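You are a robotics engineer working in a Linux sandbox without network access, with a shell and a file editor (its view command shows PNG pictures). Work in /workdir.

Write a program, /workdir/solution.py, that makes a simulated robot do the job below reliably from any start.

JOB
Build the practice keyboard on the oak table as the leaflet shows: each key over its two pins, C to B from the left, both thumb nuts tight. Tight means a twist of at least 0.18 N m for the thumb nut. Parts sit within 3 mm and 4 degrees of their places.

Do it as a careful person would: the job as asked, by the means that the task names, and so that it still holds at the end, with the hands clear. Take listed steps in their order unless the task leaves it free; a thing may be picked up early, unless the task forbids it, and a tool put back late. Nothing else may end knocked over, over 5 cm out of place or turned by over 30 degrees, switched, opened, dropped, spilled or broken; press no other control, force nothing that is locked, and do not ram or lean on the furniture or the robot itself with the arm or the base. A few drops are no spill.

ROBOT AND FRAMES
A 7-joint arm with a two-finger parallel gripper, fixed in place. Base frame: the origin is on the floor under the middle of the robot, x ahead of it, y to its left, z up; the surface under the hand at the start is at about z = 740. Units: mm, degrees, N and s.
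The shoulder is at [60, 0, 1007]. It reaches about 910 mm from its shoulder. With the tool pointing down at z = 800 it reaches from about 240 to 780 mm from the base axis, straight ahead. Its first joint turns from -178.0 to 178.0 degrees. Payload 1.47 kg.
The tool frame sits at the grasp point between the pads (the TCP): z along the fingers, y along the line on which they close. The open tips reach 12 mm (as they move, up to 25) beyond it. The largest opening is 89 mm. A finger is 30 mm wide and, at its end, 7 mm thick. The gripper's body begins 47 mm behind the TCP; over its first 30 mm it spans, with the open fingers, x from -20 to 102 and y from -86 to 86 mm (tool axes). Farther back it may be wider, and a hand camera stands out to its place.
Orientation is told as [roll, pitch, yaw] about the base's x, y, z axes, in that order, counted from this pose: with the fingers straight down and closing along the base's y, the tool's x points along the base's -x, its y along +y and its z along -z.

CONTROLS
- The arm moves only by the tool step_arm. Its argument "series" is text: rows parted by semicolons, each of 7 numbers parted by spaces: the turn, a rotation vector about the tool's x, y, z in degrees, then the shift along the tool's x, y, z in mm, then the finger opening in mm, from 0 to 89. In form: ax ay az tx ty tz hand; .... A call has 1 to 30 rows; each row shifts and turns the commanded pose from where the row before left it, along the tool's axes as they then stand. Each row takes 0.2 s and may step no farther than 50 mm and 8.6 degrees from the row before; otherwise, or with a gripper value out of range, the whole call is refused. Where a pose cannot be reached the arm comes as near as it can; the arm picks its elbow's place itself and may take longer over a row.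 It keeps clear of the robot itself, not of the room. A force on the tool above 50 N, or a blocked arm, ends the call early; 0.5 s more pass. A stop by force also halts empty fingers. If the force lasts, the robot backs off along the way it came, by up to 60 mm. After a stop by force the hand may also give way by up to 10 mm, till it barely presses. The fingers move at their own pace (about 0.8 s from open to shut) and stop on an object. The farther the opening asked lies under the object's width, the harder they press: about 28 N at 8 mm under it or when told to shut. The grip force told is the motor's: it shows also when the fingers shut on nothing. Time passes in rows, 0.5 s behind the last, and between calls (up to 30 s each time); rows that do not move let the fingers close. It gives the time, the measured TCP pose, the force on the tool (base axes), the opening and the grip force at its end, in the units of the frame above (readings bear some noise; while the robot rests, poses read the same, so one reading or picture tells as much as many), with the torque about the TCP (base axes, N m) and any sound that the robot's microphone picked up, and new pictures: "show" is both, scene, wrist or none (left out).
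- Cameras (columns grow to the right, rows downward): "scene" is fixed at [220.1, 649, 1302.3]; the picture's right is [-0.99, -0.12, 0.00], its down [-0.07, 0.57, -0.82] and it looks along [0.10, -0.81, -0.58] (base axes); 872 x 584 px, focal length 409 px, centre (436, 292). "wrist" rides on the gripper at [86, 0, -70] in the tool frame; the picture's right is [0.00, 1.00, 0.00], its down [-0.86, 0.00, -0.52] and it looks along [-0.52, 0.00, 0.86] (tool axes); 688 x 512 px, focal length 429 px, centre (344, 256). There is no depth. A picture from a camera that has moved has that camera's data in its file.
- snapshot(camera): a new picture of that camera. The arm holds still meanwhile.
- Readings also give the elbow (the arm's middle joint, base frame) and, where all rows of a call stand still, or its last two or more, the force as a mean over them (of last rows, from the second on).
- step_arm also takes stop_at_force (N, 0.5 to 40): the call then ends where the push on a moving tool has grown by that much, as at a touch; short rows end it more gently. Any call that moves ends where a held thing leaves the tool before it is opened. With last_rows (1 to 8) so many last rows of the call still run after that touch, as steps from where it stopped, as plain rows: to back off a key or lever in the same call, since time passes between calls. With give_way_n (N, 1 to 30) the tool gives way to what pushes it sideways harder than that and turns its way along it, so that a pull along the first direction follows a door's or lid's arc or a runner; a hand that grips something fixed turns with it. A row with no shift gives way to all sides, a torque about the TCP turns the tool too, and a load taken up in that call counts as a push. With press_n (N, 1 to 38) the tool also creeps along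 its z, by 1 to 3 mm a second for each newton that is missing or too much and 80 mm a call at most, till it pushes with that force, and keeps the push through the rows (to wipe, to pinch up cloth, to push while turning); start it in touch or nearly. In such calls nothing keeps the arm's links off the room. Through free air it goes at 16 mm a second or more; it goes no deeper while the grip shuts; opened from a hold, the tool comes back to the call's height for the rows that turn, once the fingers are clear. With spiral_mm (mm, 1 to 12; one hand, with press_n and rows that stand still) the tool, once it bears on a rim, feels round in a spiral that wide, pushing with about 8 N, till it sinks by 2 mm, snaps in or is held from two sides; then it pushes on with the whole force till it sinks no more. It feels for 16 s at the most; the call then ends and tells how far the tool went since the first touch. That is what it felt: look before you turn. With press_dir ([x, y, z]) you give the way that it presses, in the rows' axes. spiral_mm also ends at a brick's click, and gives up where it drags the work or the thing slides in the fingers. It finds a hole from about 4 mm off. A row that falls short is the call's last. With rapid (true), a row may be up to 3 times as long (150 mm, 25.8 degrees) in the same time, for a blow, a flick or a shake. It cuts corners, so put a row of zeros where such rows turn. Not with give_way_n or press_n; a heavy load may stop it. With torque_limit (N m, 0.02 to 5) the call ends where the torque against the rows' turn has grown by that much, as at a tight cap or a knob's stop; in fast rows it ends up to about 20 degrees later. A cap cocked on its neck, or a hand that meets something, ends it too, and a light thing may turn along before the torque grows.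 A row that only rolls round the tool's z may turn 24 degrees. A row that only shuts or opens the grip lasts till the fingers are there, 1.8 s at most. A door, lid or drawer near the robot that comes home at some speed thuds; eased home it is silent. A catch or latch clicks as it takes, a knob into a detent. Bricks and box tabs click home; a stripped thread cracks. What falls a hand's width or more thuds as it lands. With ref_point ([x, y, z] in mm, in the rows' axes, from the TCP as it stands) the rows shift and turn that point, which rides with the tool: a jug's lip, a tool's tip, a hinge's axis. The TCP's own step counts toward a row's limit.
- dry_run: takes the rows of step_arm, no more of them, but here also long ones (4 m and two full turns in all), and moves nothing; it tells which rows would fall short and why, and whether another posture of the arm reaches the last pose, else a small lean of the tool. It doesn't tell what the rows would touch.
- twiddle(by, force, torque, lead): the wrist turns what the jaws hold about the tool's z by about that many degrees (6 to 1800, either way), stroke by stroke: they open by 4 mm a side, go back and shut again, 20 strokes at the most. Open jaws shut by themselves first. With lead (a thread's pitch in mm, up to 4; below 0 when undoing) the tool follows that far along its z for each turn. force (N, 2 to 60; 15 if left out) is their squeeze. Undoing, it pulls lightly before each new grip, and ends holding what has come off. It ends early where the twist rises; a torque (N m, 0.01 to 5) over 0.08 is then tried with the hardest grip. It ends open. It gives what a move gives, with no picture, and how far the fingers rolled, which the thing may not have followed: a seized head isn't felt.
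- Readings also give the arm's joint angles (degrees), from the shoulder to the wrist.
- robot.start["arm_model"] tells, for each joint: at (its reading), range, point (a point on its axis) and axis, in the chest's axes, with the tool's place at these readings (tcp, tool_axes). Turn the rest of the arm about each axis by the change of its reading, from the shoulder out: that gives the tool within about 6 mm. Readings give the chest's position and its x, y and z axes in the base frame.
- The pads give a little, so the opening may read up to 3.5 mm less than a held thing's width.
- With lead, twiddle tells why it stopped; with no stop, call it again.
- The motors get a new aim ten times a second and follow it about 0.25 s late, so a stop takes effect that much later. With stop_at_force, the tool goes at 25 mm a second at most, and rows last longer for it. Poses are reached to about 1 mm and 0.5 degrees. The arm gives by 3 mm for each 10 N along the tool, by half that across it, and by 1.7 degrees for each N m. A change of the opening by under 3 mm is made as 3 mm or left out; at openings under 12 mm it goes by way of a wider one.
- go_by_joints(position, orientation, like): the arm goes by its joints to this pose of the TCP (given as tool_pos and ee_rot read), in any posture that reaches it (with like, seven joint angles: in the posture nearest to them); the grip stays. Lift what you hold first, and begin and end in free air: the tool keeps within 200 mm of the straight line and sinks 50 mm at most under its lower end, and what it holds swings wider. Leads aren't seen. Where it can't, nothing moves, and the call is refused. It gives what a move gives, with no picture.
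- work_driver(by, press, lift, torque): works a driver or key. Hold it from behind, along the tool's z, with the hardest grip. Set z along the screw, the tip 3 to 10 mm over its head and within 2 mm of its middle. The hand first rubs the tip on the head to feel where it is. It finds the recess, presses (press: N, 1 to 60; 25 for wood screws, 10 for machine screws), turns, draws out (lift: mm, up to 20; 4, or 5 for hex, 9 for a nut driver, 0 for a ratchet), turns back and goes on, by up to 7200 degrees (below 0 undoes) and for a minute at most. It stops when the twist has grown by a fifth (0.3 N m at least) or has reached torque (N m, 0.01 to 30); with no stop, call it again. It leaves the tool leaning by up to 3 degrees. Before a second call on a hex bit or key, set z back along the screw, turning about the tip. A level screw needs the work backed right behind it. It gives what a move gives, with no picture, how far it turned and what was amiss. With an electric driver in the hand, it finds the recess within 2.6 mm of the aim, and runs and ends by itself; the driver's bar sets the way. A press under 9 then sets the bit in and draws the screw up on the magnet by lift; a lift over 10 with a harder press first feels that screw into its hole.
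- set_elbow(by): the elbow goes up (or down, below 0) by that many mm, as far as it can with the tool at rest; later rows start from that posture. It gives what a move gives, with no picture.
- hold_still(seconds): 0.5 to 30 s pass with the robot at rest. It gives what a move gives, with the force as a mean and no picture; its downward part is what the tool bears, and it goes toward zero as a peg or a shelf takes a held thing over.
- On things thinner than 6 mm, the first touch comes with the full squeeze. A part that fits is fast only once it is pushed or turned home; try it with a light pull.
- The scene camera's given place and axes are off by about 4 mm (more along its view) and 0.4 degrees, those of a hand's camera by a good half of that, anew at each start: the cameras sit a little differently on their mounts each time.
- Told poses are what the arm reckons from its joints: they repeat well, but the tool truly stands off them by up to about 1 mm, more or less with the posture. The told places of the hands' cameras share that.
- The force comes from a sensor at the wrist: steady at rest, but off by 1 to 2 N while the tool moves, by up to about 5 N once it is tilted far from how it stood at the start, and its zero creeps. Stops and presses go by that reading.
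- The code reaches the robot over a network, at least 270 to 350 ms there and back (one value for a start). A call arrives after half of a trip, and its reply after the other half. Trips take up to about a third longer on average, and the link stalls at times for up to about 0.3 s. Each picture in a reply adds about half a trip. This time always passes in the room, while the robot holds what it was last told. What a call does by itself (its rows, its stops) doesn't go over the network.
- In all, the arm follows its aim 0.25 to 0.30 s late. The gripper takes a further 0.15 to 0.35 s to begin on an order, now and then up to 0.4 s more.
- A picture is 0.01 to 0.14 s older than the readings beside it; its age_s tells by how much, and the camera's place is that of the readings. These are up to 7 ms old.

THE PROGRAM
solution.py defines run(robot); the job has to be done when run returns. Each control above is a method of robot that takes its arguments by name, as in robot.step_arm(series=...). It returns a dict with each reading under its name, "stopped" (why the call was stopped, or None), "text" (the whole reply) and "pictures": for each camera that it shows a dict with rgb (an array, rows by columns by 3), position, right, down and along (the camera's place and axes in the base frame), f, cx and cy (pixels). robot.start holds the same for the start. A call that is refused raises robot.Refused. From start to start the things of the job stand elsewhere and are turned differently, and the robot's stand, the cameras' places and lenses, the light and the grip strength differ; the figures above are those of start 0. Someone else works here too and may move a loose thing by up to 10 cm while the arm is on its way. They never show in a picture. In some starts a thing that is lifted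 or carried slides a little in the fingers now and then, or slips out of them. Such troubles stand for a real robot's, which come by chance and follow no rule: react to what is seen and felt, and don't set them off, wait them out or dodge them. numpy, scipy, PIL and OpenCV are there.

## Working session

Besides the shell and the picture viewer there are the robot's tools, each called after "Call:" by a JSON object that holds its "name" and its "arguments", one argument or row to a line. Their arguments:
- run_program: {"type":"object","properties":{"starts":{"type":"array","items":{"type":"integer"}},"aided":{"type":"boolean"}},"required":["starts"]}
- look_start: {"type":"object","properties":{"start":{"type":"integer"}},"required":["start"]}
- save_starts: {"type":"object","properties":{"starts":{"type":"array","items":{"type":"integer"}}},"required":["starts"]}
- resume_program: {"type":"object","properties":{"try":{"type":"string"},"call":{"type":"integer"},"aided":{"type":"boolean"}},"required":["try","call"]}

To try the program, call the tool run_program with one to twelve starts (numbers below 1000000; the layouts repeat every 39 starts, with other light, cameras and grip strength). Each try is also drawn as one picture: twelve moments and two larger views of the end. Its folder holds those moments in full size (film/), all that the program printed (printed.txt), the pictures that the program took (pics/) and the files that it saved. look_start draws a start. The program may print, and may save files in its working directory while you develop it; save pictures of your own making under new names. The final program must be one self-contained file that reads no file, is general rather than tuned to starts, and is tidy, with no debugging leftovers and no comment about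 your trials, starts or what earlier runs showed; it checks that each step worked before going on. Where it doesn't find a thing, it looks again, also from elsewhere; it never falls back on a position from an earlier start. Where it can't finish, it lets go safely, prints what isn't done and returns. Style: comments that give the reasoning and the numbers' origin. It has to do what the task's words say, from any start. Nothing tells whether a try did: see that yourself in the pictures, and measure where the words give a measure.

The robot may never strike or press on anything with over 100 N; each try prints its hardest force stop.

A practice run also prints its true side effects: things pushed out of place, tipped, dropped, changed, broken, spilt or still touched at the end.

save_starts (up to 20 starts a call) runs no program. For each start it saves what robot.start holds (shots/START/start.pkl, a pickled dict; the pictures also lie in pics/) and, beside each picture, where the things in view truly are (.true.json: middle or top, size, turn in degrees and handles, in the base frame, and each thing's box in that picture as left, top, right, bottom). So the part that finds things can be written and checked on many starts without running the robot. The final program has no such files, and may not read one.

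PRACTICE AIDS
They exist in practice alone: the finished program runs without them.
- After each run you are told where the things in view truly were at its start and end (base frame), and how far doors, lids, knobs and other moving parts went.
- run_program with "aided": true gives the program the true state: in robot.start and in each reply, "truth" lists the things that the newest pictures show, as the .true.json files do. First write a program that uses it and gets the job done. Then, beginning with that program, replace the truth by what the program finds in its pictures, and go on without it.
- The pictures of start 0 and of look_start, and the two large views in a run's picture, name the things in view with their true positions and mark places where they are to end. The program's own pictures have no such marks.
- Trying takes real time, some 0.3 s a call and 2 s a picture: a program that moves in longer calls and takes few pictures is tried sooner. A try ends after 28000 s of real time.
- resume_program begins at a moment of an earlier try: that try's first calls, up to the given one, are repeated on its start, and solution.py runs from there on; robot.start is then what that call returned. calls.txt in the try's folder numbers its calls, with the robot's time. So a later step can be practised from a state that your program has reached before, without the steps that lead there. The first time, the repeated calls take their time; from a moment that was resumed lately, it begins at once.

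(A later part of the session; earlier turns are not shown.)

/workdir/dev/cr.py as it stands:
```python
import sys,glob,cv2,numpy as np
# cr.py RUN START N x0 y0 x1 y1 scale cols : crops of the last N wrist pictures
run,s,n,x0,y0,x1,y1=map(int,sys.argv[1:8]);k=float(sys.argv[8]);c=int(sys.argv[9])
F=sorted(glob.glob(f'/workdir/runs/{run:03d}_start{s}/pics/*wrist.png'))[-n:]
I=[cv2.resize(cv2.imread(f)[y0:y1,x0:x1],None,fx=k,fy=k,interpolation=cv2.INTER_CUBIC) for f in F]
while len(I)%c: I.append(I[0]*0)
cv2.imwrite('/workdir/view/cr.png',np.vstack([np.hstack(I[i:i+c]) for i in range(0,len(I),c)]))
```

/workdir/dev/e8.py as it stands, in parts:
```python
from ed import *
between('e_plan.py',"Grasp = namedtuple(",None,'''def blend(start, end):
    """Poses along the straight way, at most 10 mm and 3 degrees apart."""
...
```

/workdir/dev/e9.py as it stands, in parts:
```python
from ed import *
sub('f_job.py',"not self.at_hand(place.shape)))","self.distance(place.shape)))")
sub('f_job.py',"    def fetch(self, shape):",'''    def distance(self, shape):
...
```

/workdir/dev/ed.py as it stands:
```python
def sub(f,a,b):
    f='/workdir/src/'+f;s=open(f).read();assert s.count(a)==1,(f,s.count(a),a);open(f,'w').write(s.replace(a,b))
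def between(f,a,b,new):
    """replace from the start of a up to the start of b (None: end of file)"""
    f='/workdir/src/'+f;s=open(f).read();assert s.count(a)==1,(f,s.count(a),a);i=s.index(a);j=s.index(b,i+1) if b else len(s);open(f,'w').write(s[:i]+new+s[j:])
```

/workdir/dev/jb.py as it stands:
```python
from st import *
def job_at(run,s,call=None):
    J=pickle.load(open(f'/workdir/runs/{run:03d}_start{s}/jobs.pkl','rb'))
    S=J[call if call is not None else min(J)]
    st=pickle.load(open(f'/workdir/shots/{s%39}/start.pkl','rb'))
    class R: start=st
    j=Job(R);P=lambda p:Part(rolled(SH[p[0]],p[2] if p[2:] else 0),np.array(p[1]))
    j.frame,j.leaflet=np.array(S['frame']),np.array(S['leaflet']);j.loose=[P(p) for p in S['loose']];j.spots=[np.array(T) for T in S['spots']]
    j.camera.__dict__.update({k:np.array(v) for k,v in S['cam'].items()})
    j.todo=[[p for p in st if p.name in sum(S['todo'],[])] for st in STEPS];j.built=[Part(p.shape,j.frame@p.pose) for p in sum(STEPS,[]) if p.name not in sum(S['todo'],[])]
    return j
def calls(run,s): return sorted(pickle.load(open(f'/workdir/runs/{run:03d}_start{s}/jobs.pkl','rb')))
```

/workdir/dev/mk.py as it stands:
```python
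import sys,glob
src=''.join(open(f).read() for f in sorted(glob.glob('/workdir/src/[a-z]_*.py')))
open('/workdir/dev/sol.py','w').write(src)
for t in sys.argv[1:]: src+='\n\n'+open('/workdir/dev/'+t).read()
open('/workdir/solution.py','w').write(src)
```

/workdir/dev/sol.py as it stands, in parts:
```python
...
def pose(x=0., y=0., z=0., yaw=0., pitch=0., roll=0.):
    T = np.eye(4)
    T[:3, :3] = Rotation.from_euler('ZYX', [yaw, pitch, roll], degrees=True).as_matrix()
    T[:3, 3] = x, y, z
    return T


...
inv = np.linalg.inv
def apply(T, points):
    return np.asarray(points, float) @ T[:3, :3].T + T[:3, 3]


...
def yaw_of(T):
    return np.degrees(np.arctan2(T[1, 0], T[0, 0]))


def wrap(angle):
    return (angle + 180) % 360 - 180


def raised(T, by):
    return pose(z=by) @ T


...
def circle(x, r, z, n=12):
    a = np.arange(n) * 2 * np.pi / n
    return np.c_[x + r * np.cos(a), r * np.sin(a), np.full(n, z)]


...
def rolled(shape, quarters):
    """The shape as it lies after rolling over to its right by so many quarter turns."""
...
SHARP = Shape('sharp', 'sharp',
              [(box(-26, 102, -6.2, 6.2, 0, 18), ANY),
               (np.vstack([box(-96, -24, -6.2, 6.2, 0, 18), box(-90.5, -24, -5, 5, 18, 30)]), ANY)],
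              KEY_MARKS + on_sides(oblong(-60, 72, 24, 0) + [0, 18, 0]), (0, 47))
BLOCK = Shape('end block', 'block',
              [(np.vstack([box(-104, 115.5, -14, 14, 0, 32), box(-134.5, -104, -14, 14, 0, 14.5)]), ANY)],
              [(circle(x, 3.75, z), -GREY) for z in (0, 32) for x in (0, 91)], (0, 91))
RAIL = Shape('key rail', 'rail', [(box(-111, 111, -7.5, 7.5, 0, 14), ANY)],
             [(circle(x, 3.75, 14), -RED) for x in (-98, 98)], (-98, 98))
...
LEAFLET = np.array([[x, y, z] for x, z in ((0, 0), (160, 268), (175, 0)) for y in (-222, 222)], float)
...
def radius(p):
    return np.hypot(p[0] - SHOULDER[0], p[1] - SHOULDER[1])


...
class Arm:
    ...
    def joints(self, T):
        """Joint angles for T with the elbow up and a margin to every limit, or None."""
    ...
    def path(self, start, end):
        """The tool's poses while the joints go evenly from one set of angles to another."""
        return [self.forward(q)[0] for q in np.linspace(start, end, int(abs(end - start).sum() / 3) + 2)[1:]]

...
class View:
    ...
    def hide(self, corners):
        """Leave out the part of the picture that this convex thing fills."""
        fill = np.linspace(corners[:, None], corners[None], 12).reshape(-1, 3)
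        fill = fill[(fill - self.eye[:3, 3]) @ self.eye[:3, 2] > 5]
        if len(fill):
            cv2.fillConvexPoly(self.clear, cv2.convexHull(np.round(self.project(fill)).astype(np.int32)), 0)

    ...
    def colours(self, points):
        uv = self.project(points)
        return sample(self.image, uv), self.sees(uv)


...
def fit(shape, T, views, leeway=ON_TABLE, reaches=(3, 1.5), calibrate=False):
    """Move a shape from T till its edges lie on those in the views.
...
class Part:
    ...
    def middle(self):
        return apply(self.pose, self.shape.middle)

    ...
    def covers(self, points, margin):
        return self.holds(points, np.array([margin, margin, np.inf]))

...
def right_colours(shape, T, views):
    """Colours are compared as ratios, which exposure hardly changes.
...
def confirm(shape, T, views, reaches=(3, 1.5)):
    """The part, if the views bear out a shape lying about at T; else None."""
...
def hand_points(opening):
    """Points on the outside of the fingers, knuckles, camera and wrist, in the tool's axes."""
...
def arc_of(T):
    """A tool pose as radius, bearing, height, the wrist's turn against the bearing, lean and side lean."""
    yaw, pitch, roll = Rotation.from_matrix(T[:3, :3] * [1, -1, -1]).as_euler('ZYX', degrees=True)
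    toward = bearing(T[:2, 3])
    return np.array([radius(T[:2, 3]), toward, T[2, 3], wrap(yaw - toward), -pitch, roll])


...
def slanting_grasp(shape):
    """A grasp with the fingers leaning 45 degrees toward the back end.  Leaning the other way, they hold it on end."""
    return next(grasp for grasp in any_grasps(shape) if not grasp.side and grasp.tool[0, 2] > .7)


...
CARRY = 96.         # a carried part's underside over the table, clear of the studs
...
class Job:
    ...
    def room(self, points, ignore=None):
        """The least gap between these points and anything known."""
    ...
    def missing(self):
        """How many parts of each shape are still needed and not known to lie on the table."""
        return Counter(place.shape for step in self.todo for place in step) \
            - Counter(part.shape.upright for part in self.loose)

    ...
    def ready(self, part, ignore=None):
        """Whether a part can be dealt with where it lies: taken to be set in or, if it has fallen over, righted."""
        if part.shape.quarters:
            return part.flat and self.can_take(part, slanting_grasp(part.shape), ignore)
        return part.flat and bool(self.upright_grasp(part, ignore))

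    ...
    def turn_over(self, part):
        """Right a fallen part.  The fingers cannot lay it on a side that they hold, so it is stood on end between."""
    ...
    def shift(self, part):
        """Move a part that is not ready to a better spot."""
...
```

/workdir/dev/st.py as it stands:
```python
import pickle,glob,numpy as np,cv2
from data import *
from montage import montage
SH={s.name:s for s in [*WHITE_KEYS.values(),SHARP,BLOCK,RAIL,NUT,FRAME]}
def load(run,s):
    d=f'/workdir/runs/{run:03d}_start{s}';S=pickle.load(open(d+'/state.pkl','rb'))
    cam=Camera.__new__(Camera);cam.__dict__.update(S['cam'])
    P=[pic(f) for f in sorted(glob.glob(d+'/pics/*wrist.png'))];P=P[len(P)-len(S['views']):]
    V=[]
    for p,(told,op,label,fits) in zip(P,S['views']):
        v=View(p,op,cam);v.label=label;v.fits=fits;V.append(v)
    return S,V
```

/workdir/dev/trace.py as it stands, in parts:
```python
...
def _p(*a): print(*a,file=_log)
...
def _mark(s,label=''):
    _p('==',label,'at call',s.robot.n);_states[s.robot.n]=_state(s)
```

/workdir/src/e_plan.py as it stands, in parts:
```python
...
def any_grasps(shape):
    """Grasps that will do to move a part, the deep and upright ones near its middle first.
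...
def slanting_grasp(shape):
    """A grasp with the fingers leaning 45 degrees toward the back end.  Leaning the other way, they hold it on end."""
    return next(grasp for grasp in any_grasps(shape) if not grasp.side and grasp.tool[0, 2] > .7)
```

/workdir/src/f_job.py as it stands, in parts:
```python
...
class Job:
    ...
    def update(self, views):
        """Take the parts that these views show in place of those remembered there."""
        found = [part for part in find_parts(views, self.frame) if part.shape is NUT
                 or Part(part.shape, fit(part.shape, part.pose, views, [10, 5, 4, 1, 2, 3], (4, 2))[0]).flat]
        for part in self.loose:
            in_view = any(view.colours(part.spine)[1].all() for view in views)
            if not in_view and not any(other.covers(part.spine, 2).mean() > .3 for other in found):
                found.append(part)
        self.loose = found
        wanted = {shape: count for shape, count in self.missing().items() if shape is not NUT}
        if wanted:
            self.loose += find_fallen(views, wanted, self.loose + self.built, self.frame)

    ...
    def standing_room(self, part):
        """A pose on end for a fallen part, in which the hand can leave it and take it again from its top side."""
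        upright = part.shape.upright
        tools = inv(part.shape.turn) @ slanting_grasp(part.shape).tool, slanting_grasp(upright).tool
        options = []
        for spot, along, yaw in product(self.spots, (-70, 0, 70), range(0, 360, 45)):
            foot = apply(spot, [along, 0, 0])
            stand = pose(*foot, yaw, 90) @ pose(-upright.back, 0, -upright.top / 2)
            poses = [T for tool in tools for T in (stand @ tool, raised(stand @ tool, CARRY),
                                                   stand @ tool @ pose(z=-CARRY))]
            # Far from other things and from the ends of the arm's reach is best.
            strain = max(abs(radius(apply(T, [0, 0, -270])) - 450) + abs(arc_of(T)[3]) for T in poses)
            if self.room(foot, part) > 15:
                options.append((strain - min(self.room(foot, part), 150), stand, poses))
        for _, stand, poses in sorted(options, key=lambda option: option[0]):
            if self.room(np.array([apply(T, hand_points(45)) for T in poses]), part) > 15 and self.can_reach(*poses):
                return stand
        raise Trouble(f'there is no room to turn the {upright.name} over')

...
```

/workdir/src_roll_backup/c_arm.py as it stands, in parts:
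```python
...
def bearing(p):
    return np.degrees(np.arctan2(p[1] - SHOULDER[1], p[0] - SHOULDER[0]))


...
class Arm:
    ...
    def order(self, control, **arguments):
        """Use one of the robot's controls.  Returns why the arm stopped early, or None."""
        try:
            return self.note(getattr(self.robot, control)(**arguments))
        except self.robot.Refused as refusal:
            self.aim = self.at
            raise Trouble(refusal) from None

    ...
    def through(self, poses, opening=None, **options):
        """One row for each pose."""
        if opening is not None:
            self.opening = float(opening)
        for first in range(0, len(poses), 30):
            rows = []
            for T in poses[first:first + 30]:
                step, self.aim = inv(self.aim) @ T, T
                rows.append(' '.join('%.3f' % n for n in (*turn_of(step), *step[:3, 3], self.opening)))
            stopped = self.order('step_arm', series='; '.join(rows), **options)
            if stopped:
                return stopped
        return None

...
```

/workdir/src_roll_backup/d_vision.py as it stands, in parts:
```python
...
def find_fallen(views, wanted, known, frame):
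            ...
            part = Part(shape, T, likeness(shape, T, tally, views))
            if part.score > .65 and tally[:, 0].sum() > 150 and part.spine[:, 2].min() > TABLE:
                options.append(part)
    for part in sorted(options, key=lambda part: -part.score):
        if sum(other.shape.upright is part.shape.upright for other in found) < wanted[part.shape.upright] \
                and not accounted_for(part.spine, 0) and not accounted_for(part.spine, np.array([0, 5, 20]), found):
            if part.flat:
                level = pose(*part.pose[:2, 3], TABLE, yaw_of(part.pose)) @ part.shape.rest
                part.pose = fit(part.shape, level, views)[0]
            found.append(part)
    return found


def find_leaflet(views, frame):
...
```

```bash
cd /workdir/dev; cat > /tmp/e.py <<'EOF'
from ed import *
sub('e_plan.py',"""    return next(grasp for grasp in any_grasps(shape) if not grasp.side and grasp.tool[0, 2] > .7)
""","""    return min((grasp for grasp in any_grasps(shape) if not grasp.side and grasp.tool[0, 2] > .7),
               key=lambda grasp: abs(grasp.tool[0, 3]))
""")
EOF
PYTHONPATH=. python /tmp/e.py
cat > x5.py <<'EOF'
import copy as _copy
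def _topple(self,part,q):
    fake=_copy.copy(part.shape);fake.upright=rolled(part.shape,q);fake.turn=inv(fake.upright.turn);part.shape=fake
    self.turn_over(part)
def _build(self):
    F=self.frame
    def odd(shape): return [p for p in self.loose if p.shape.upright is shape and p.shape.quarters]
    for shape,q in _PLAN:
        if q:
            part=min((p for p in self.loose if p.shape is shape),key=lambda p:radius(p.middle));_topple(self,part,q)
            _p('ROLL toppled',shape.name,q,'seen as',[p.shape.quarters for p in odd(shape)])
        _mark(self,shape.name)
        if odd(shape):
            p=odd(shape)[0]
            if not self.ready(p): self.shift(p);p=odd(shape)[0]
            self.turn_over(p);_p('ROLL righted',[p.shape.quarters for p in odd(shape)],self.missing()[shape])
Job.build=_build
_PLAN=[(SHARP,0),(SHARP,2),(RAIL,1),(BLOCK,1),(BLOCK,2)]
EOF
python res.py 26 8 247 x5.py
```

```text
(no output)
```

Call:
{"name": "resume_program", "arguments": {
  "try": "026_start8",
  "call": 247
}}

```text
start 8: the program crashed; ended at 682 s after 115 calls; force stops 0; side effects: none; picture: runs/028_start8/film.png
truly, at the start (base frame, mm): red dot key middle [177.0, 566.0, 749.0], turned 49.0 degrees; orange dot key middle [293.0, 668.0, 749.0], turned 42.0 degrees; yellow dot key middle [88.0, 445.0, 749.0], turned 46.0 degrees; green dot key middle [245.0, 588.0, 749.0], turned 44.0 degrees; blue dot key middle [124.0, 491.0, 749.0], turned 46.0 degrees; purple dot key middle [275.0, 622.0, 749.0], turned 45.0 degrees; pink dot key middle [163.0, 509.0, 749.0], turned 45.0 degrees; sharp key middle [488.0, 43.0, 755.0], turned 42.0 degrees; sharp key middle [489.0, 95.0, 755.0], turned -138.0 degrees; sharp key middle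 [533.0, 111.0, 755.0], turned -135.0 degrees; sharp key middle [547.0, 151.0, 755.0], turned -136.0 degrees; sharp key middle [563.0, 187.0, 755.0], turned -137.0 degrees; end block middle [634.0, 193.0, 756.0], turned -137.0 degrees; end block middle [691.0, 253.0, 756.0], turned -144.0 degrees; key rail middle [305.0, 206.0, 747.0], turned -49.0 degrees; thumb nut middle [595.0, -43.0, 747.0], turned 138.0 degrees
truly, at the end (base frame, mm): red dot key middle [359.0, 416.0, 778.0], turned -45.0 degrees; orange dot key middle [376.0, 400.0, 778.0], turned -45.0 degrees; yellow dot key middle [392.0, 383.0, 778.0], turned -45.0 degrees; green dot key middle [409.0, 367.0, 778.0], turned -45.0 degrees; blue dot key middle [425.0, 350.0, 778.0], turned -45.0 degrees; purple dot key middle [442.0, 334.0, 778.0], turned -45.0 degrees; pink dot key middle [459.0, 317.0, 778.0], turned -46.0 degrees; sharp key middle [142.0, 539.0, 755.0], turned 45.0 degrees; sharp key middle [94.0, 448.0, 755.0], turned -134.0 degrees; sharp key middle [533.0, 111.0, 755.0], turned -135.0 degrees; sharp key middle [547.0, 151.0, 755.0], turned -136.0 degrees; sharp key middle [563.0, 187.0, 755.0], turned -137.0 degrees; end block middle [634.0, 193.0, 756.0], turned -137.0 degrees; end block middle [691.0, 253.0, 756.0], turned -144.0 degrees; key rail middle [305.0, 206.0, 747.0], turned -49.0 degrees; thumb nut middle [595.0, -43.0, 747.0], turned 138.0 degrees
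Traceback (most recent call last):
  File "solution.py", line 1529, in run
    try: _run(_Robot(robot))
         ~~~~^^^^^^^^^^^^^^^
  File "solution.py", line 1424, in run
    job.build()
    ~~~~~~~~~^^
  File "solution.py", line 1453, in _build
    part=min((p for p in self.loose if p.shape is shape),key=lambda p:radius(p.middle));_topple(self,part,q)
ValueError: min() iterable argument is empty
```

```bash
cd /workdir/dev; grep "ROLL\|TROUBLE\|stopped\|fallen\|grip<\|REFUSED" ../runs/028_start8/trace.txt | grep -v "overlook\|look_at\|travel" | sed 's/ M .* w / w /; s/ q .*//' | cut -c1-150
```

```text
#254 t436  grip<close_on<take (-150.42 306.15 30.62 | 89.91 -45.20 0.20) F 0.8 -1.6 0.6 w 18.1 27.7
#260 t451  feel<put_down<turn_over (-113.73 380.76 104.62 | -179.89 45.00 -0.10) F -0.2 -1.4 0.2 w 18.1 27.7
#261 t453  grip<put_down<turn_over (-113.73 380.76 104.62 | -179.89 45.00 -0.10) F -0.2 -1.6 -0.3 w 26.5 0.0
#269 t470  grip<close_on<turn_over (-89.97 359.83 99.52 | -89.99 45.00 0.10) F 0.8 -1.6 0.9 w 12.4 27.9
#275 t487  feel<put_down<lay_aside (-89.54 311.04 31.02 | 89.71 -45.00 0.30) F 0.6 -1.3 0.7 w 12.0 28.1
#276 t489  grip<put_down<lay_aside (-89.61 311.11 31.02 | 89.71 -45.00 0.30) F 0.7 -1.5 0.7 w 20.4 0.1
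   fallen ['key rail'] views [1, 2, 3, 4]
ROLL righted [] 0
#293 t524  grip<close_on<take (-158.29 -249.35 30.92 | -93.19 -45.00 0.00) F -0.3 2.8 -0.7 w 12.0 28.2
#300 t540  feel<put_down<turn_over (-178.48 201.71 99.52 | -44.89 44.80 0.00) F 0.6 0.4 1.3 w 12.0 28.0
#301 t542  grip<put_down<turn_over (-178.48 201.71 99.52 | -44.89 44.90 0.00) F 0.6 0.6 0.6 w 20.4 0.1
#309 t560  grip<close_on<turn_over (-207.69 231.48 99.42 | 135.11 45.00 0.10) F -0.4 0.5 -0.7 w 12.4 27.7
#313 t574  feel<put_down<lay_aside (-188.96 277.65 40.02 | -89.49 -39.50 0.10) F -0.3 2.3 -0.3 w 12.0 28.0
#314 t576  grip<put_down<lay_aside (-188.96 277.65 40.02 | -89.49 -39.50 0.10) F -0.2 2.1 -0.4 w 20.4 0.1
   fallen ['sharp', 'key rail'] views [6, 7, 8, 9] sharp q2 (-189.01 285.47 -1.46 | -89.41 5.44 -0.00) 1.08 flat
ROLL toppled sharp 2 seen as [2]
#331 t614  grip<close_on<take (-188.32 277.58 39.62 | -89.49 -39.50 0.10) F -0.3 2.2 -0.5 w 12.0 28.2
#336 t628  feel<put_down<turn_over (-203.09 227.59 99.12 | 135.11 45.00 -0.10) F -0.1 0.4 -0.1 w 12.4 28.0
#337 t630  grip<put_down<turn_over (-203.09 227.59 99.12 | 135.11 45.00 -0.10) F -0.2 0.5 -0.6 w 20.4 0.1
#345 t648  grip<close_on<turn_over (-173.96 197.75 99.82 | -44.89 44.80 0.20) F 0.7 0.9 0.7 w 12.4 28.0
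#351 t664  feel<put_down<lay_aside (-188.32 279.85 31.22 | -89.19 -45.10 -0.10) F -0.2 2.4 -0.4 w 12.0 28.0
#352 t666  grip<put_down<lay_aside (-188.32 279.85 31.22 | -89.19 -45.10 -0.10) F -0.3 2.4 -1.1 w 20.4 0.0
   fallen ['key rail'] views [11, 12, 13, 14]
ROLL righted [] 0
```

```bash
cd /workdir/dev; cat > /tmp/t.py <<'EOF'
import sys;sys.path.insert(0,'/workdir/dev')
from jb import *
j=job_at(24,8,226);S,V=load(26,8);V=V[1:5]
for v in V: v.hide(apply(j.leaflet,LEAFLET))
p=[p for p in j.loose if p.shape is RAIL][0]
print([v.colours(p.spine)[1].mean().round(2) for v in V])
T,t=fit(RAIL,p.pose,V);print(t,(T-p.pose)[:3,3],right_colours(RAIL,T,V),confirm(RAIL,p.pose,V))
I=[]
for v in V:
    im=v.image.astype(np.uint8)[...,::-1].copy()
    for u in v.holes: cv2.circle(im,tuple(u.astype(int)),6,(0,255,0),1)
    I.append(im)
cv2.imwrite('/workdir/view/a.png',cv2.resize(np.vstack([np.hstack(I[:2]),np.hstack(I[2:])]),None,fx=.8,fy=.8))
EOF
python /tmp/t.py
```

```text
[np.float64(0.43), np.float64(0.0), np.float64(0.0), np.float64(1.0)]
[[102.  86.]
 [  4.   4.]
 [ 24.  24.]] [-3.05924815e-01  6.45222970e-02 -1.14845830e-06] True <sol.Part object at 0x7f49d5e083c0>
```

View /workdir/view/a.png

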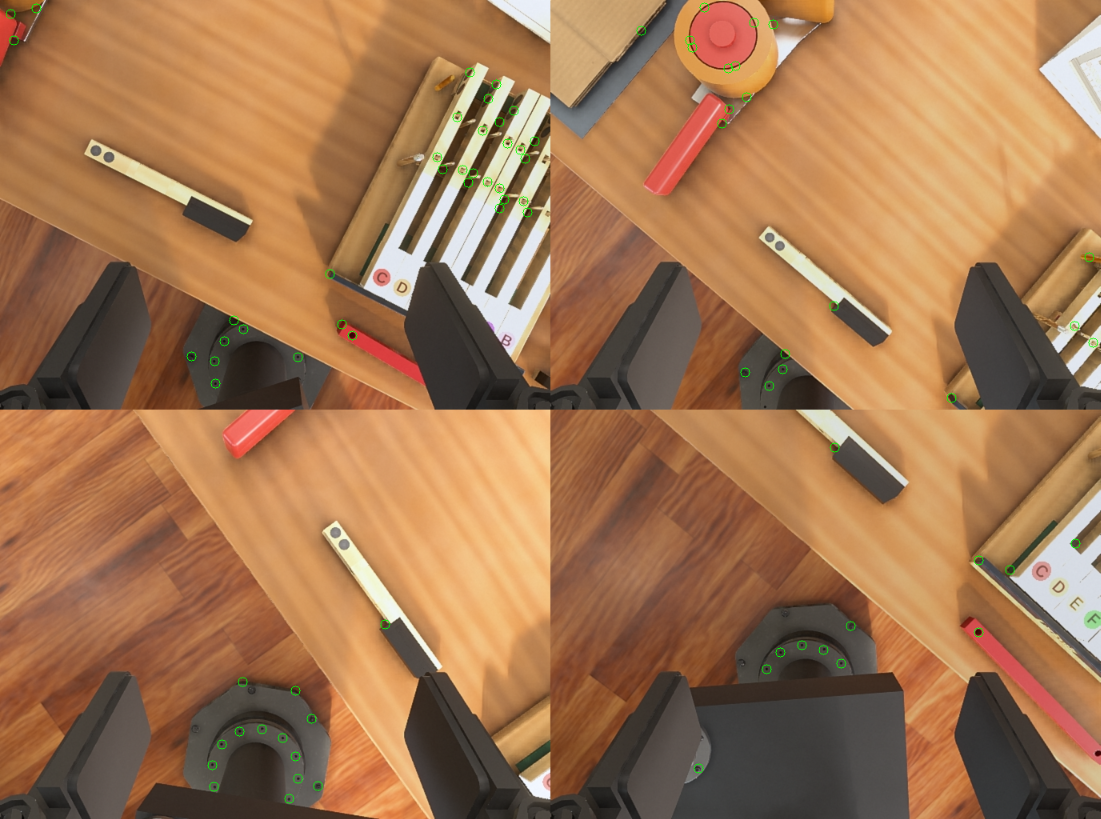

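```bash
cd /workdir/dev; cat > /tmp/e.py <<'EOF'
from ed import *
sub('f_job.py',"""            in_view = any(view.colours(part.spine)[1].all() for view in views)
            if not in_view and not any(other.covers(part.spine, 2).mean() > .3 for other in found):
                found.append(part)
""","""            if any(other.covers(part.spine, 2).mean() > .3 for other in found):
                continue
            if not any(view.colours(part.spine)[1].all() for view in views):
                found.append(part)
            elif part.flat and not part.shape.quarters:   # a hole may have been at the rim of the picture
                found += filter(None, [confirm(part.shape, part.pose, views)])
""")
EOF
PYTHONPATH=. python /tmp/e.py
sed -i 's/^_PLAN=.*/_PLAN=[(WHITE_KEYS["B"],1),(WHITE_KEYS["B"],2),(WHITE_KEYS["B"],3),(RAIL,1),(BLOCK,1),(BLOCK,2)]/' x5.py
python res.py 20 8 160 x5.py
```

```text
(no output)
```

Call:
{"name": "resume_program", "arguments": {
  "try": "020_start8",
  "call": 160
}}

```text
start 8: the program ran to its end; ended at 854 s after 256 calls; force stops 0; side effects: none; picture: runs/029_start8/film.png
truly, at the start (base frame, mm): red dot key middle [177.0, 566.0, 749.0], turned 49.0 degrees; orange dot key middle [293.0, 668.0, 749.0], turned 42.0 degrees; yellow dot key middle [88.0, 445.0, 749.0], turned 46.0 degrees; green dot key middle [245.0, 588.0, 749.0], turned 44.0 degrees; blue dot key middle [124.0, 491.0, 749.0], turned 46.0 degrees; purple dot key middle [275.0, 622.0, 749.0], turned 45.0 degrees; pink dot key middle [163.0, 509.0, 749.0], turned 45.0 degrees; sharp key middle [488.0, 43.0, 755.0], turned 42.0 degrees; sharp key middle [489.0, 95.0, 755.0], turned -138.0 degrees; sharp key middle [533.0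, 111.0, 755.0], turned -135.0 degrees; sharp key middle [547.0, 151.0, 755.0], turned -136.0 degrees; sharp key middle [563.0, 187.0, 755.0], turned -137.0 degrees; end block middle [634.0, 193.0, 756.0], turned -137.0 degrees; end block middle [691.0, 253.0, 756.0], turned -144.0 degrees; key rail middle [305.0, 206.0, 747.0], turned -49.0 degrees; thumb nut middle [595.0, -43.0, 747.0], turned 138.0 degrees
truly, at the end (base frame, mm): red dot key middle [359.0, 416.0, 778.0], turned -45.0 degrees; orange dot key middle [376.0, 400.0, 778.0], turned -45.0 degrees; yellow dot key middle [392.0, 383.0, 778.0], turned -45.0 degrees; green dot key middle [409.0, 367.0, 778.0], turned -45.0 degrees; blue dot key middle [425.0, 350.0, 778.0], turned -45.0 degrees; purple dot key middle [442.0, 333.0, 778.0], turned -45.0 degrees; pink dot key middle [170.0, 558.0, 749.0], turned 49.0 degrees; sharp key middle [488.0, 43.0, 755.0], turned 42.0 degrees; sharp key middle [489.0, 95.0, 755.0], turned -138.0 degrees; sharp key middle [533.0, 111.0, 755.0], turned -135.0 degrees; sharp key middle [547.0, 151.0, 755.0], turned -136.0 degrees; sharp key middle [563.0, 187.0, 755.0], turned -137.0 degrees; end block middle [634.0, 193.0, 756.0], turned -137.0 degrees; end block middle [691.0, 253.0, 756.0], turned -144.0 degrees; key rail middle [42.0, 498.0, 851.0], turned 45.0 degrees; thumb nut middle [595.0, -43.0, 747.0], turned 138.0 degrees
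row 1 steps farther than a row can; nothing moved
```

```bash
cd /workdir/dev; grep "ROLL\|TROUBLE\|fallen\|REFUSED\|==" ../runs/029_start8/trace.txt | sed 's/ M .* w / w /; s/ q .*//' | cut -c1-150
```

```text
   fallen ['B key'] views [1, 2, 3, 4] B key q1 (-51.46 327.27 0.81 | 93.37 0.01 -0.00) 1.26 flat
ROLL toppled B key 1 seen as [1]
== B key at call 200
ROLL righted [] 0
#254 go_by_joints travel<turn_over REFUSED it found no way there; nothing moved
   !! TROUBLE it found no way there; nothing moved travel<turn_over
   fallen ['B key'] views [11, 12, 13, 14] B key q2 (-189.00 259.36 0.82 | -89.51 -0.00 0.00) 1.24 flat
ROLL toppled B key 2 seen as [2]
== B key at call 279
#294 go_by_joints travel<turn_over REFUSED it found no way there; nothing moved
   !! TROUBLE it found no way there; nothing moved travel<turn_over
ROLL righted [] 0
#327 go_by_joints travel<carry_to<turn_over REFUSED it found no way there; nothing moved
   !! TROUBLE it found no way there; nothing moved travel<carry_to<turn_over
   fallen ['B key'] views [21, 22, 23, 24] B key q3 (-52.09 326.42 -4.10 | 93.61 2.88 0.00) 1.35 flat
ROLL toppled B key 3 seen as [3]
== B key at call 358
ROLL righted [] 0
#414 go_by_joints travel<turn_over REFUSED it found no way there; nothing moved
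   !! TROUBLE it found no way there; nothing moved travel<turn_over
#416 step_arm travel<turn_over REFUSED row 1 steps farther than a row can; nothing moved
   !! TROUBLE row 1 steps farther than a row can; nothing moved travel<turn_over
```

```bash
cd /workdir/dev; for n in 254 294 327 414; do grep -B2 -A4 "^#$n " ../runs/029_start8/trace.txt | grep -v TROUBLE | sed 's/ F .* w / w /' | cut -c1-170; echo; done; tail -3 ../runs/029_start8/calls.txt | cut -c1-400
```

```text
#252 t470  grip<put_down<turn_over (-204.09 297.31 100.22 | 135.11 45.00 -0.20) w 19.5 0.1 q 104 17 2 122 -48 65 -41
#253 t473  move<put_down<turn_over (-251.68 344.61 168.82 | 135.01 45.00 -0.30) w 19.5 0.1 q 103 15 13 114 -43 79 -43
#254 go_by_joints travel<turn_over REFUSED it found no way there; nothing moved
#255 t480  travel<turn_over (-189.04 425.37 233.12 | 135.11 44.80 0.50) w 19.5 0.1 q 104 29 12 83 -44 92 -55
#256 t483  travel<turn_over (-179.71 438.38 247.42 | 135.11 44.80 0.50) w 19.5 0.0 q 105 32 12 76 -45 95 -57
#257 t486 go_by_joints travel<turn_over (-35.09 271.30 248.92 | -45.19 44.90 -0.40) w 19.5 0.0 q 59 37 0 68 37 99 56

#292 t565  grip<put_down<turn_over (-204.16 297.38 100.52 | 134.71 45.00 -0.10) w 20.4 0.0 q 103 18 4 122 -48 66 -40
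#293 t567  move<put_down<turn_over (-253.03 345.39 168.72 | 134.81 45.00 -0.10) w 20.4 0.1 q 107 15 9 114 -42 79 -43
#294 go_by_joints travel<turn_over REFUSED it found no way there; nothing moved
#295 t574  travel<turn_over (-184.73 431.38 240.32 | 135.11 44.80 0.50) w 20.4 0.2 q 107 30 9 80 -43 92 -56
#296 t576  travel<turn_over (-180.56 438.66 247.92 | 135.11 44.90 -0.30) w 20.4 0.1 q 107 31 9 78 -44 93 -57
#297 t580 go_by_joints travel<turn_over (-34.74 271.23 247.72 | -45.19 45.30 -0.30) w 20.4 0.1 q 58 37 0 68 37 99 56

#325 t640  move<lift<turn_over (-189.45 307.99 70.22 | 90.51 -45.00 0.20) w 12.4 28.8 q 71 11 5 139 87 35 -136
#326 t642  move<lift<turn_over (-189.66 268.18 109.82 | 90.51 -45.00 0.20) w 12.4 27.8 q 68 1 3 144 77 40 -129
#327 go_by_joints travel<carry_to<turn_over REFUSED it found no way there; nothing moved
#328 t649  travel<carry_to<turn_over (-143.28 298.31 139.42 | 24.51 -22.60 40.90) w 12.4 27.5 q 68 5 3 134 72 42 -64
#329 t656  travel<carry_to<turn_over (-102.20 325.25 166.72 | -17.49 17.60 42.60) w 12.0 28.5 q 68 10 3 124 66 43 1
#330 t663  travel<carry_to<turn_over (-64.37 350.07 193.02 | -78.89 44.80 7.90) w 12.0 28.4 q 71 14 1 114 61 45 66

#412 t847  grip<put_down<turn_over (-212.58 352.89 104.52 | 179.91 45.00 0.10) w 22.9 0.1 q 95 8 10 137 -80 40 -51
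#413 t850  move<put_down<turn_over (-280.82 352.25 171.92 | 179.91 45.00 0.10) w 22.9 0.1 q 120 -6 -3 142 -64 48 -61
#414 go_by_joints travel<turn_over REFUSED it found no way there; nothing moved
#415 t854  travel<turn_over (-298.07 332.73 203.32 | 179.61 45.40 -0.30) w 22.9 0.0 q 126 -14 -6 145 -60 54 -64 out of reach, approached as far as the arm can: row 10 (ro
#416 step_arm travel<turn_over REFUSED row 1 steps farther than a row can; nothing moved

409 846.8 s step_arm
410 849.6 s step_arm
411 853.5 s step_arm
```

```bash
cd /workdir/runs; for f in 0[12]*/trace.txt; do grep -B1 "found no way" $f | grep -B1 REFUSED | grep -v "^--" | grep -o "q [-0-9 ]*" | head -3 | sed "s|^|${f%/*} |"; done | head -40; ls 029_start8/film
```

```text
020_start10 q -11 -46 0 155 0 48 0
020_start10 q -11 -46 0 155 0 48 0
020_start10 q -11 -46 0 155 0 48 0
020_start72 q 5 -56 -1 156 40 56 -68
021_start8 q 75 38 0 66 0 75 121
029_start8 q 103 15 13 114 -43 79 -43
029_start8 q 107 15 9 114 -42 79 -43
029_start8 q 68 1 3 144 77 40 -129
00_265s.png
01_297s.png
02_334s.png
03_380s.png
04_422s.png
05_470s.png
06_522s.png
07_579s.png
08_649s.png
09_723s.png
10_803s.png
11_854s.png
```

View /workdir/start0/pics/000_scene.png

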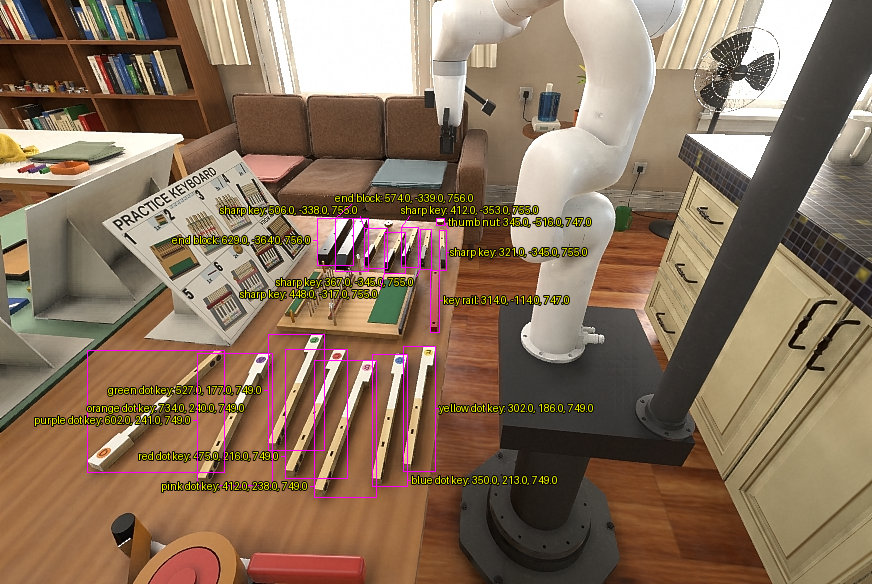

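```bash
cd /workdir/dev; cat > /tmp/e.py <<'EOF'
from ed import *
sub('c_arm.py',"""            stopped = self.order('step_arm', series='; '.join(rows), **options)
            if stopped:
                return stopped
""","""            stopped = self.order('step_arm', series='; '.join(rows), **options)
            if stopped or np.linalg.norm((self.at - T)[:3, 3]) > 12:
                return stopped or 'the arm has fallen short'
""")
sub('f_job.py',"""            # Far from other things and from the ends of the arm's reach is best.
            strain = max(abs(radius(apply(T, [0, 0, -270])) - 450) + abs(arc_of(T)[3]) for T in poses)
""","""            # Best is far from other things, from the ends of the arm's reach, and from the mast on its left.
            wrists = [(apply(T, [0, 0, -270]), arc_of(T)[3]) for T in poses]
            strain = max(abs(radius(p) - 480) + abs(turn) / 2 + 4 * max(bearing(p) - 60, 0) for p, turn in wrists)
""")
EOF
PYTHONPATH=. python /tmp/e.py
sed -i 's/^_PLAN=.*/_PLAN=[(RAIL,1),(BLOCK,1),(BLOCK,2)]/' x5.py
python res.py 20 8 160 x5.py
```

```text
(no output)
```

Call:
{"name": "resume_program", "arguments": {
  "try": "020_start8",
  "call": 160
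}}

```text
start 8: the program ran to its end; ended at 419 s after 66 calls; force stops 0; side effects: none; picture: runs/030_start8/film.png
truly, at the start (base frame, mm): red dot key middle [177.0, 566.0, 749.0], turned 49.0 degrees; orange dot key middle [293.0, 668.0, 749.0], turned 42.0 degrees; yellow dot key middle [88.0, 445.0, 749.0], turned 46.0 degrees; green dot key middle [245.0, 588.0, 749.0], turned 44.0 degrees; blue dot key middle [124.0, 491.0, 749.0], turned 46.0 degrees; purple dot key middle [275.0, 622.0, 749.0], turned 45.0 degrees; pink dot key middle [163.0, 509.0, 749.0], turned 45.0 degrees; sharp key middle [488.0, 43.0, 755.0], turned 42.0 degrees; sharp key middle [489.0, 95.0, 755.0], turned -138.0 degrees; sharp key middle [533.0, 111.0, 755.0], turned -135.0 degrees; sharp key middle [547.0, 151.0, 755.0], turned -136.0 degrees; sharp key middle [563.0, 187.0, 755.0], turned -137.0 degrees; end block middle [634.0, 193.0, 756.0], turned -137.0 degrees; end block middle [691.0, 253.0, 756.0], turned -144.0 degrees; key rail middle [305.0, 206.0, 747.0], turned -49.0 degrees; thumb nut middle [595.0, -43.0, 747.0], turned 138.0 degrees
truly, at the end (base frame, mm): red dot key middle [359.0, 416.0, 778.0], turned -45.0 degrees; orange dot key middle [376.0, 400.0, 778.0], turned -45.0 degrees; yellow dot key middle [392.0, 383.0, 778.0], turned -45.0 degrees; green dot key middle [409.0, 367.0, 778.0], turned -45.0 degrees; blue dot key middle [425.0, 350.0, 778.0], turned -45.0 degrees; purple dot key middle [442.0, 333.0, 778.0], turned -45.0 degrees; pink dot key middle [163.0, 509.0, 749.0], turned 45.0 degrees; sharp key middle [488.0, 43.0, 755.0], turned 42.0 degrees; sharp key middle [489.0, 95.0, 755.0], turned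 -138.0 degrees; sharp key middle [533.0, 111.0, 755.0], turned -135.0 degrees; sharp key middle [547.0, 151.0, 755.0], turned -136.0 degrees; sharp key middle [563.0, 187.0, 755.0], turned -137.0 degrees; end block middle [634.0, 193.0, 756.0], turned -137.0 degrees; end block middle [691.0, 253.0, 756.0], turned -144.0 degrees; key rail middle [278.0, 622.0, 747.0], turned 135.0 degrees; thumb nut middle [595.0, -43.0, 747.0], turned 138.0 degrees
there is no free way for the hand
```

```bash
cd /workdir/dev; grep "ROLL\|TROUBLE\|fallen\|REFUSED\|==" ../runs/030_start8/trace.txt | sed 's/ M .* w / w /; s/ q .*//' | cut -c1-150
```

```text
#186 go_by_joints travel<carry_to<lay_aside REFUSED it found no way there; nothing moved
   !! TROUBLE it found no way there; nothing moved travel<carry_to<lay_aside
   fallen ['key rail'] views [1, 2, 3, 4] key rail q1 (108.79 294.50 0.82 | -92.81 0.00 0.00) 0.89 flat
ROLL toppled key rail 1 seen as [1]
== key rail at call 202
   fallen ['key rail'] views [6, 7, 8, 9] key rail q1 (64.66 273.16 0.82 | -90.25 0.00 0.00) 0.90 flat
   !! TROUBLE there is no free way for the hand travel<take<turn_over
```

```bash
cd /workdir/dev; sed -n '/== key rail at call 202/,$p' ../runs/030_start8/trace.txt | grep -v "snapshot" | sed 's/ F .* w / w /' | cut -c1-150 | grep -v overlook | tail -14; grep -B3 -A3 "^#186" ../runs/030_start8/trace.txt | sed 's/ F .* w / w /' | cut -c1-150
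cat > /tmp/t.py <<'EOF'
import sys;sys.path.insert(0,'/workdir/dev')
from jb import *
j=job_at(30,8,202);F=j.frame
print('leaflet',(inv(F)@j.leaflet)[:3,3],yaw_of(inv(F)@j.leaflet))
for x,y,yaw in((108.8,294.5,-92.8),(64.66,273.16,-90.25)):
    p=Part(rolled(RAIL,1),F@pose(x,y,.82,yaw));g=slanting_grasp(p.shape);T=p.pose@g.tool
    for G in (T,raised(T,40),T@pose(z=-CARRY)): print(arc_of(G).round(),j.arm.joints(G),j.room(apply(G,hand_points(50))).round())
EOF
python /tmp/t.py
```

```text
#208 t380  feel<close_on<take (108.38 284.54 27.52 | -92.79 0.00 0.00) w 21.6 0.0 q 70 63 -1 52 1 64 117
#209 t382  grip<close_on<take (108.31 284.47 27.42 | -92.79 0.00 0.00) w 14.1 27.9 q 70 63 -1 52 1 64 117
#210 t383  move<lift<shift (108.24 284.82 67.92 | -92.79 0.00 0.00) w 14.1 27.9 q 70 60 -1 51 1 68 117
#211 t385  move<lift<shift (108.17 284.75 123.42 | -92.79 0.00 0.00) w 14.1 27.8 q 70 58 -1 46 1 75 117
#212 t390 go_by_joints travel<carry_to<shift (64.75 283.90 123.62 | 89.91 -0.00 -0.10) w 14.1 27.3 q 71 44 0 69 0 65 -63
#213 t392  move<carry_to<shift (64.19 283.19 53.02 | 89.81 -0.00 -0.10) w 14.1 27.7 q 70 49 1 73 -1 57 -62
#214 t396  feel<put_down<shift (64.54 283.69 27.62 | 89.81 0.10 -0.10) w 14.1 28.0 q 71 51 0 73 0 54 -63 stopped in row 14: the force on the tool chan
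#215 t398  grip<put_down<shift (64.54 283.69 27.52 | 89.81 -0.00 -0.10) w 22.1 0.1 q 71 51 0 73 0 54 -63
#216 t400  move<put_down<shift (64.12 283.69 123.62 | 89.81 -0.00 -0.10) w 22.1 0.1 q 71 44 0 69 0 65 -63
   parts 1 B k(166,513,135)0.84
   fallen ['key rail'] views [6, 7, 8, 9] key rail q1 (64.66 273.16 0.82 | -90.25 0.00 0.00) 0.90 flat
#226 t419  grip<travel<take (-85.57 202.57 305.32 | 25.91 -31.00 -0.10) w 49.6 0.1 q 72 -17 -1 134 0 32 0
   !! TROUBLE there is no free way for the hand travel<take<turn_over
cpu 8.531107894
#183 t318  feel<close_on<turn_over (64.96 322.01 104.52 | -89.79 45.20 0.20) w 22.9 0.0 q 59 42 5 86 54 49 71
#184 t320  grip<close_on<turn_over (64.33 322.51 104.12 | -89.79 45.20 0.20) w 14.1 27.6 q 59 42 5 86 54 49 71
#185 t323  move<turn_over (64.61 321.80 199.62 | -89.79 45.10 0.20) w 14.1 27.8 q 59 34 4 84 50 56 80
#186 go_by_joints travel<carry_to<lay_aside REFUSED it found no way there; nothing moved
   !! TROUBLE it found no way there; nothing moved travel<carry_to<lay_aside
#187 t330  travel<carry_to<lay_aside (85.19 313.67 171.32 | -11.99 10.70 44.30) w 14.1 28.3 q 53 39 12 81 45 52 6
#188 t337  travel<carry_to<lay_aside (102.79 306.11 140.82 | 47.71 -37.70 27.10) w 14.1 27.7 q 45 46 22 79 37 48 -65
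leaflet [193.58806938  72.03586082   0.82321327] -8.020694286155665
[ 704.   70.  770. -118.   45.   -0.] None 18.0
[ 704.   70.  810. -118.   45.   -0.] None 28.0
[ 739.   75.  838. -123.   45.   -0.] None 56.0
[ 656.   70.  770. -115.   45.   -0.] None 2.0
[ 656.   70.  810. -115.   45.   -0.] None 28.0
[ 688.   75.  838. -120.   45.   -0.] None 56.0
```

```bash
cd /workdir/dev; cat > /tmp/e.py <<'EOF'
from ed import *
sub('d_vision.py',"""                part.pose = fit(part.shape, level, views)[0]
""","""                part.pose = fit(part.shape, level, views)[0]
            # The rail's ends are alike; with the outer one as its back it is easier to reach.
            if part.shape.upright is RAIL and abs(wrap(yaw_of(part.pose) - bearing(part.middle))) > 90:
                part.pose = part.pose @ pose(yaw=180)
""")
EOF
PYTHONPATH=. python /tmp/e.py
python res.py 20 8 160 x5.py
```

```text
(no output)
```

Call:
{"name": "resume_program", "arguments": {
  "try": "020_start8",
  "call": 160
}}

```text
start 8: the program ran to its end; ended at 733 s after 205 calls; force stops 0; side effects: none; picture: runs/031_start8/film.png
truly, at the start (base frame, mm): red dot key middle [177.0, 566.0, 749.0], turned 49.0 degrees; orange dot key middle [293.0, 668.0, 749.0], turned 42.0 degrees; yellow dot key middle [88.0, 445.0, 749.0], turned 46.0 degrees; green dot key middle [245.0, 588.0, 749.0], turned 44.0 degrees; blue dot key middle [124.0, 491.0, 749.0], turned 46.0 degrees; purple dot key middle [275.0, 622.0, 749.0], turned 45.0 degrees; pink dot key middle [163.0, 509.0, 749.0], turned 45.0 degrees; sharp key middle [488.0, 43.0, 755.0], turned 42.0 degrees; sharp key middle [489.0, 95.0, 755.0], turned -138.0 degrees; sharp key middle [533.0, 111.0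, 755.0], turned -135.0 degrees; sharp key middle [547.0, 151.0, 755.0], turned -136.0 degrees; sharp key middle [563.0, 187.0, 755.0], turned -137.0 degrees; end block middle [634.0, 193.0, 756.0], turned -137.0 degrees; end block middle [691.0, 253.0, 756.0], turned -144.0 degrees; key rail middle [305.0, 206.0, 747.0], turned -49.0 degrees; thumb nut middle [595.0, -43.0, 747.0], turned 138.0 degrees
truly, at the end (base frame, mm): red dot key middle [359.0, 416.0, 778.0], turned -45.0 degrees; orange dot key middle [376.0, 400.0, 778.0], turned -45.0 degrees; yellow dot key middle [392.0, 383.0, 778.0], turned -45.0 degrees; green dot key middle [409.0, 367.0, 778.0], turned -45.0 degrees; blue dot key middle [425.0, 350.0, 778.0], turned -45.0 degrees; purple dot key middle [442.0, 333.0, 778.0], turned -45.0 degrees; pink dot key middle [163.0, 509.0, 749.0], turned 45.0 degrees; sharp key middle [488.0, 43.0, 755.0], turned 42.0 degrees; sharp key middle [489.0, 95.0, 755.0], turned -138.0 degrees; sharp key middle [533.0, 111.0, 755.0], turned -135.0 degrees; sharp key middle [547.0, 151.0, 755.0], turned -136.0 degrees; sharp key middle [563.0, 187.0, 755.0], turned -137.0 degrees; end block middle [93.0, 448.0, 756.0], turned -135.0 degrees; end block middle [691.0, 253.0, 756.0], turned -144.0 degrees; key rail middle [293.0, 668.0, 747.0], turned -48.0 degrees; thumb nut middle [595.0, -43.0, 747.0], turned 138.0 degrees
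```

```bash
cd /workdir/dev; grep "ROLL\|TROUBLE\|fallen\|==" ../runs/031_start8/trace.txt | sed 's/ M .* w / w /; s/ q .*//' | cut -c1-150
```

```text
   !! TROUBLE it found no way there; nothing moved travel<carry_to<lay_aside
   fallen ['key rail'] views [1, 2, 3, 4] key rail q1 (109.47 294.29 0.82 | 87.15 -0.00 -0.00) 0.88 flat
ROLL toppled key rail 1 seen as [1]
== key rail at call 202
   !! TROUBLE it found no way there; nothing moved travel<carry_to<turn_over
ROLL righted [] 0
   fallen ['end block'] views [11, 12, 13, 14] end block q1 (-189.68 273.27 0.82 | -89.85 0.00 -0.00) 0.86 flat
ROLL toppled end block 1 seen as [1]
== end block at call 282
ROLL righted [] 0
   !! TROUBLE it found no way there; nothing moved travel<turn_over
ROLL toppled end block 2 seen as []
== end block at call 365
```

```bash
cd /workdir/dev; cat > /tmp/t.py <<'EOF'
import sys;sys.path.insert(0,'/workdir/dev')
from jb import *
def test(p,V,tag):
    o=[]
    for sh in (BLOCK,rolled(BLOCK,2)):
        T,t=fit(sh,p.pose,V);o.append(t[0])
    print(tag,*[('%d/%d'%(b,a)) for a,b in o],'%.3f'%(o[1][1]/o[1][0]-o[0][1]/o[0][0]),end=' | ')
S,V=load(31,8);j=job_at(31,8,365)
p=min([p for p in j.loose if p.shape is BLOCK],key=lambda p:np.linalg.norm(p.middle[:2]-[93,448]));test(p,V[-4:],'over');print()
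j=job_at(31,8,282)
for s in (45,72,2,5,53,8,10,13,15,16):
    S,V=load(20,s);j=job_at(20,s);V=[v for v in V[:16] if v.label=='overlook']
    for v in V: v.hide(apply(j.leaflet,LEAFLET))
    for p in j.loose:
        if p.shape is BLOCK: test(p,V,s)
    print()
EOF
python /tmp/t.py; python cr.py 31 8 4 0 0 688 512 0.6 2
```

```text
over 278/412 338/420 0.130 | Traceback (most recent call last):
  File "/tmp/t.py", line 12, in <module>
    S,V=load(20,s);j=job_at(20,s);V=[v for v in V[:16] if v.label=='overlook']
                     ~~~~~~^^^^^^
  File "/workdir/dev/jb.py", line 4, in job_at
    S=J[call if call is not None else min(J)]
                                      ~~~^^^
ValueError: min() iterable argument is empty
```

View /workdir/view/cr.png

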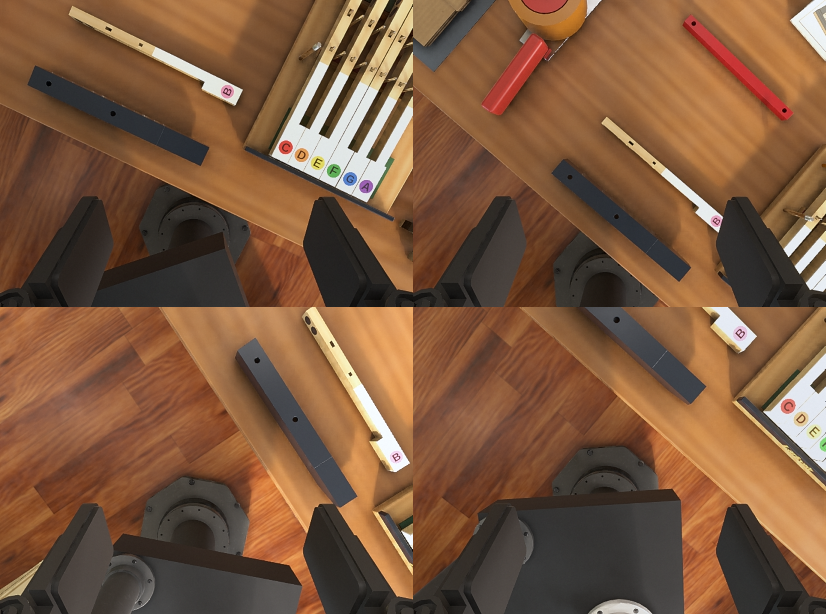

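```bash
cd /workdir/dev; sed -i 's/^for s in (45,72,2,5,53,8,10,13,15,16):/for r,s in [(20,s) for s in (72,2,53,8,10,15)]+[(17,s) for s in (53,56,7,72,75)]:/; s/S,V=load(20,s);j=job_at(20,s)/S,V=load(r,s);j=job_at(r,s)/' /tmp/t.py; python /tmp/t.py 2>&1 | tail -14
```

```text
over 278/412 338/420 0.130 | 
72 86/89 88/90 0.011 | 72 183/201 165/202 -0.094 | 
2 161/170 128/172 -0.203 | 2 185/208 175/210 -0.056 | 
53 149/166 127/170 -0.151 | 53 154/191 151/194 -0.028 | 
8 187/187 162/190 -0.147 | 8 192/211 177/211 -0.071 | 
10 158/176 136/181 -0.146 | 10 161/214 139/216 -0.109 | 
15 254/257 207/258 -0.186 | 15 178/204 167/208 -0.070 | 
53 141/150 127/152 -0.104 | 53 157/192 144/195 -0.079 | 
56 212/213 187/206 -0.088 | 56 159/181 153/181 -0.033 | 
7 144/146 127/142 -0.092 | 7 167/185 157/181 -0.035 | 
72 89/90 90/91 0.000 | 72 176/199 159/201 -0.093 | 
75 178/179 167/181 -0.072 | 75 148/157 141/159 -0.056 | 
```

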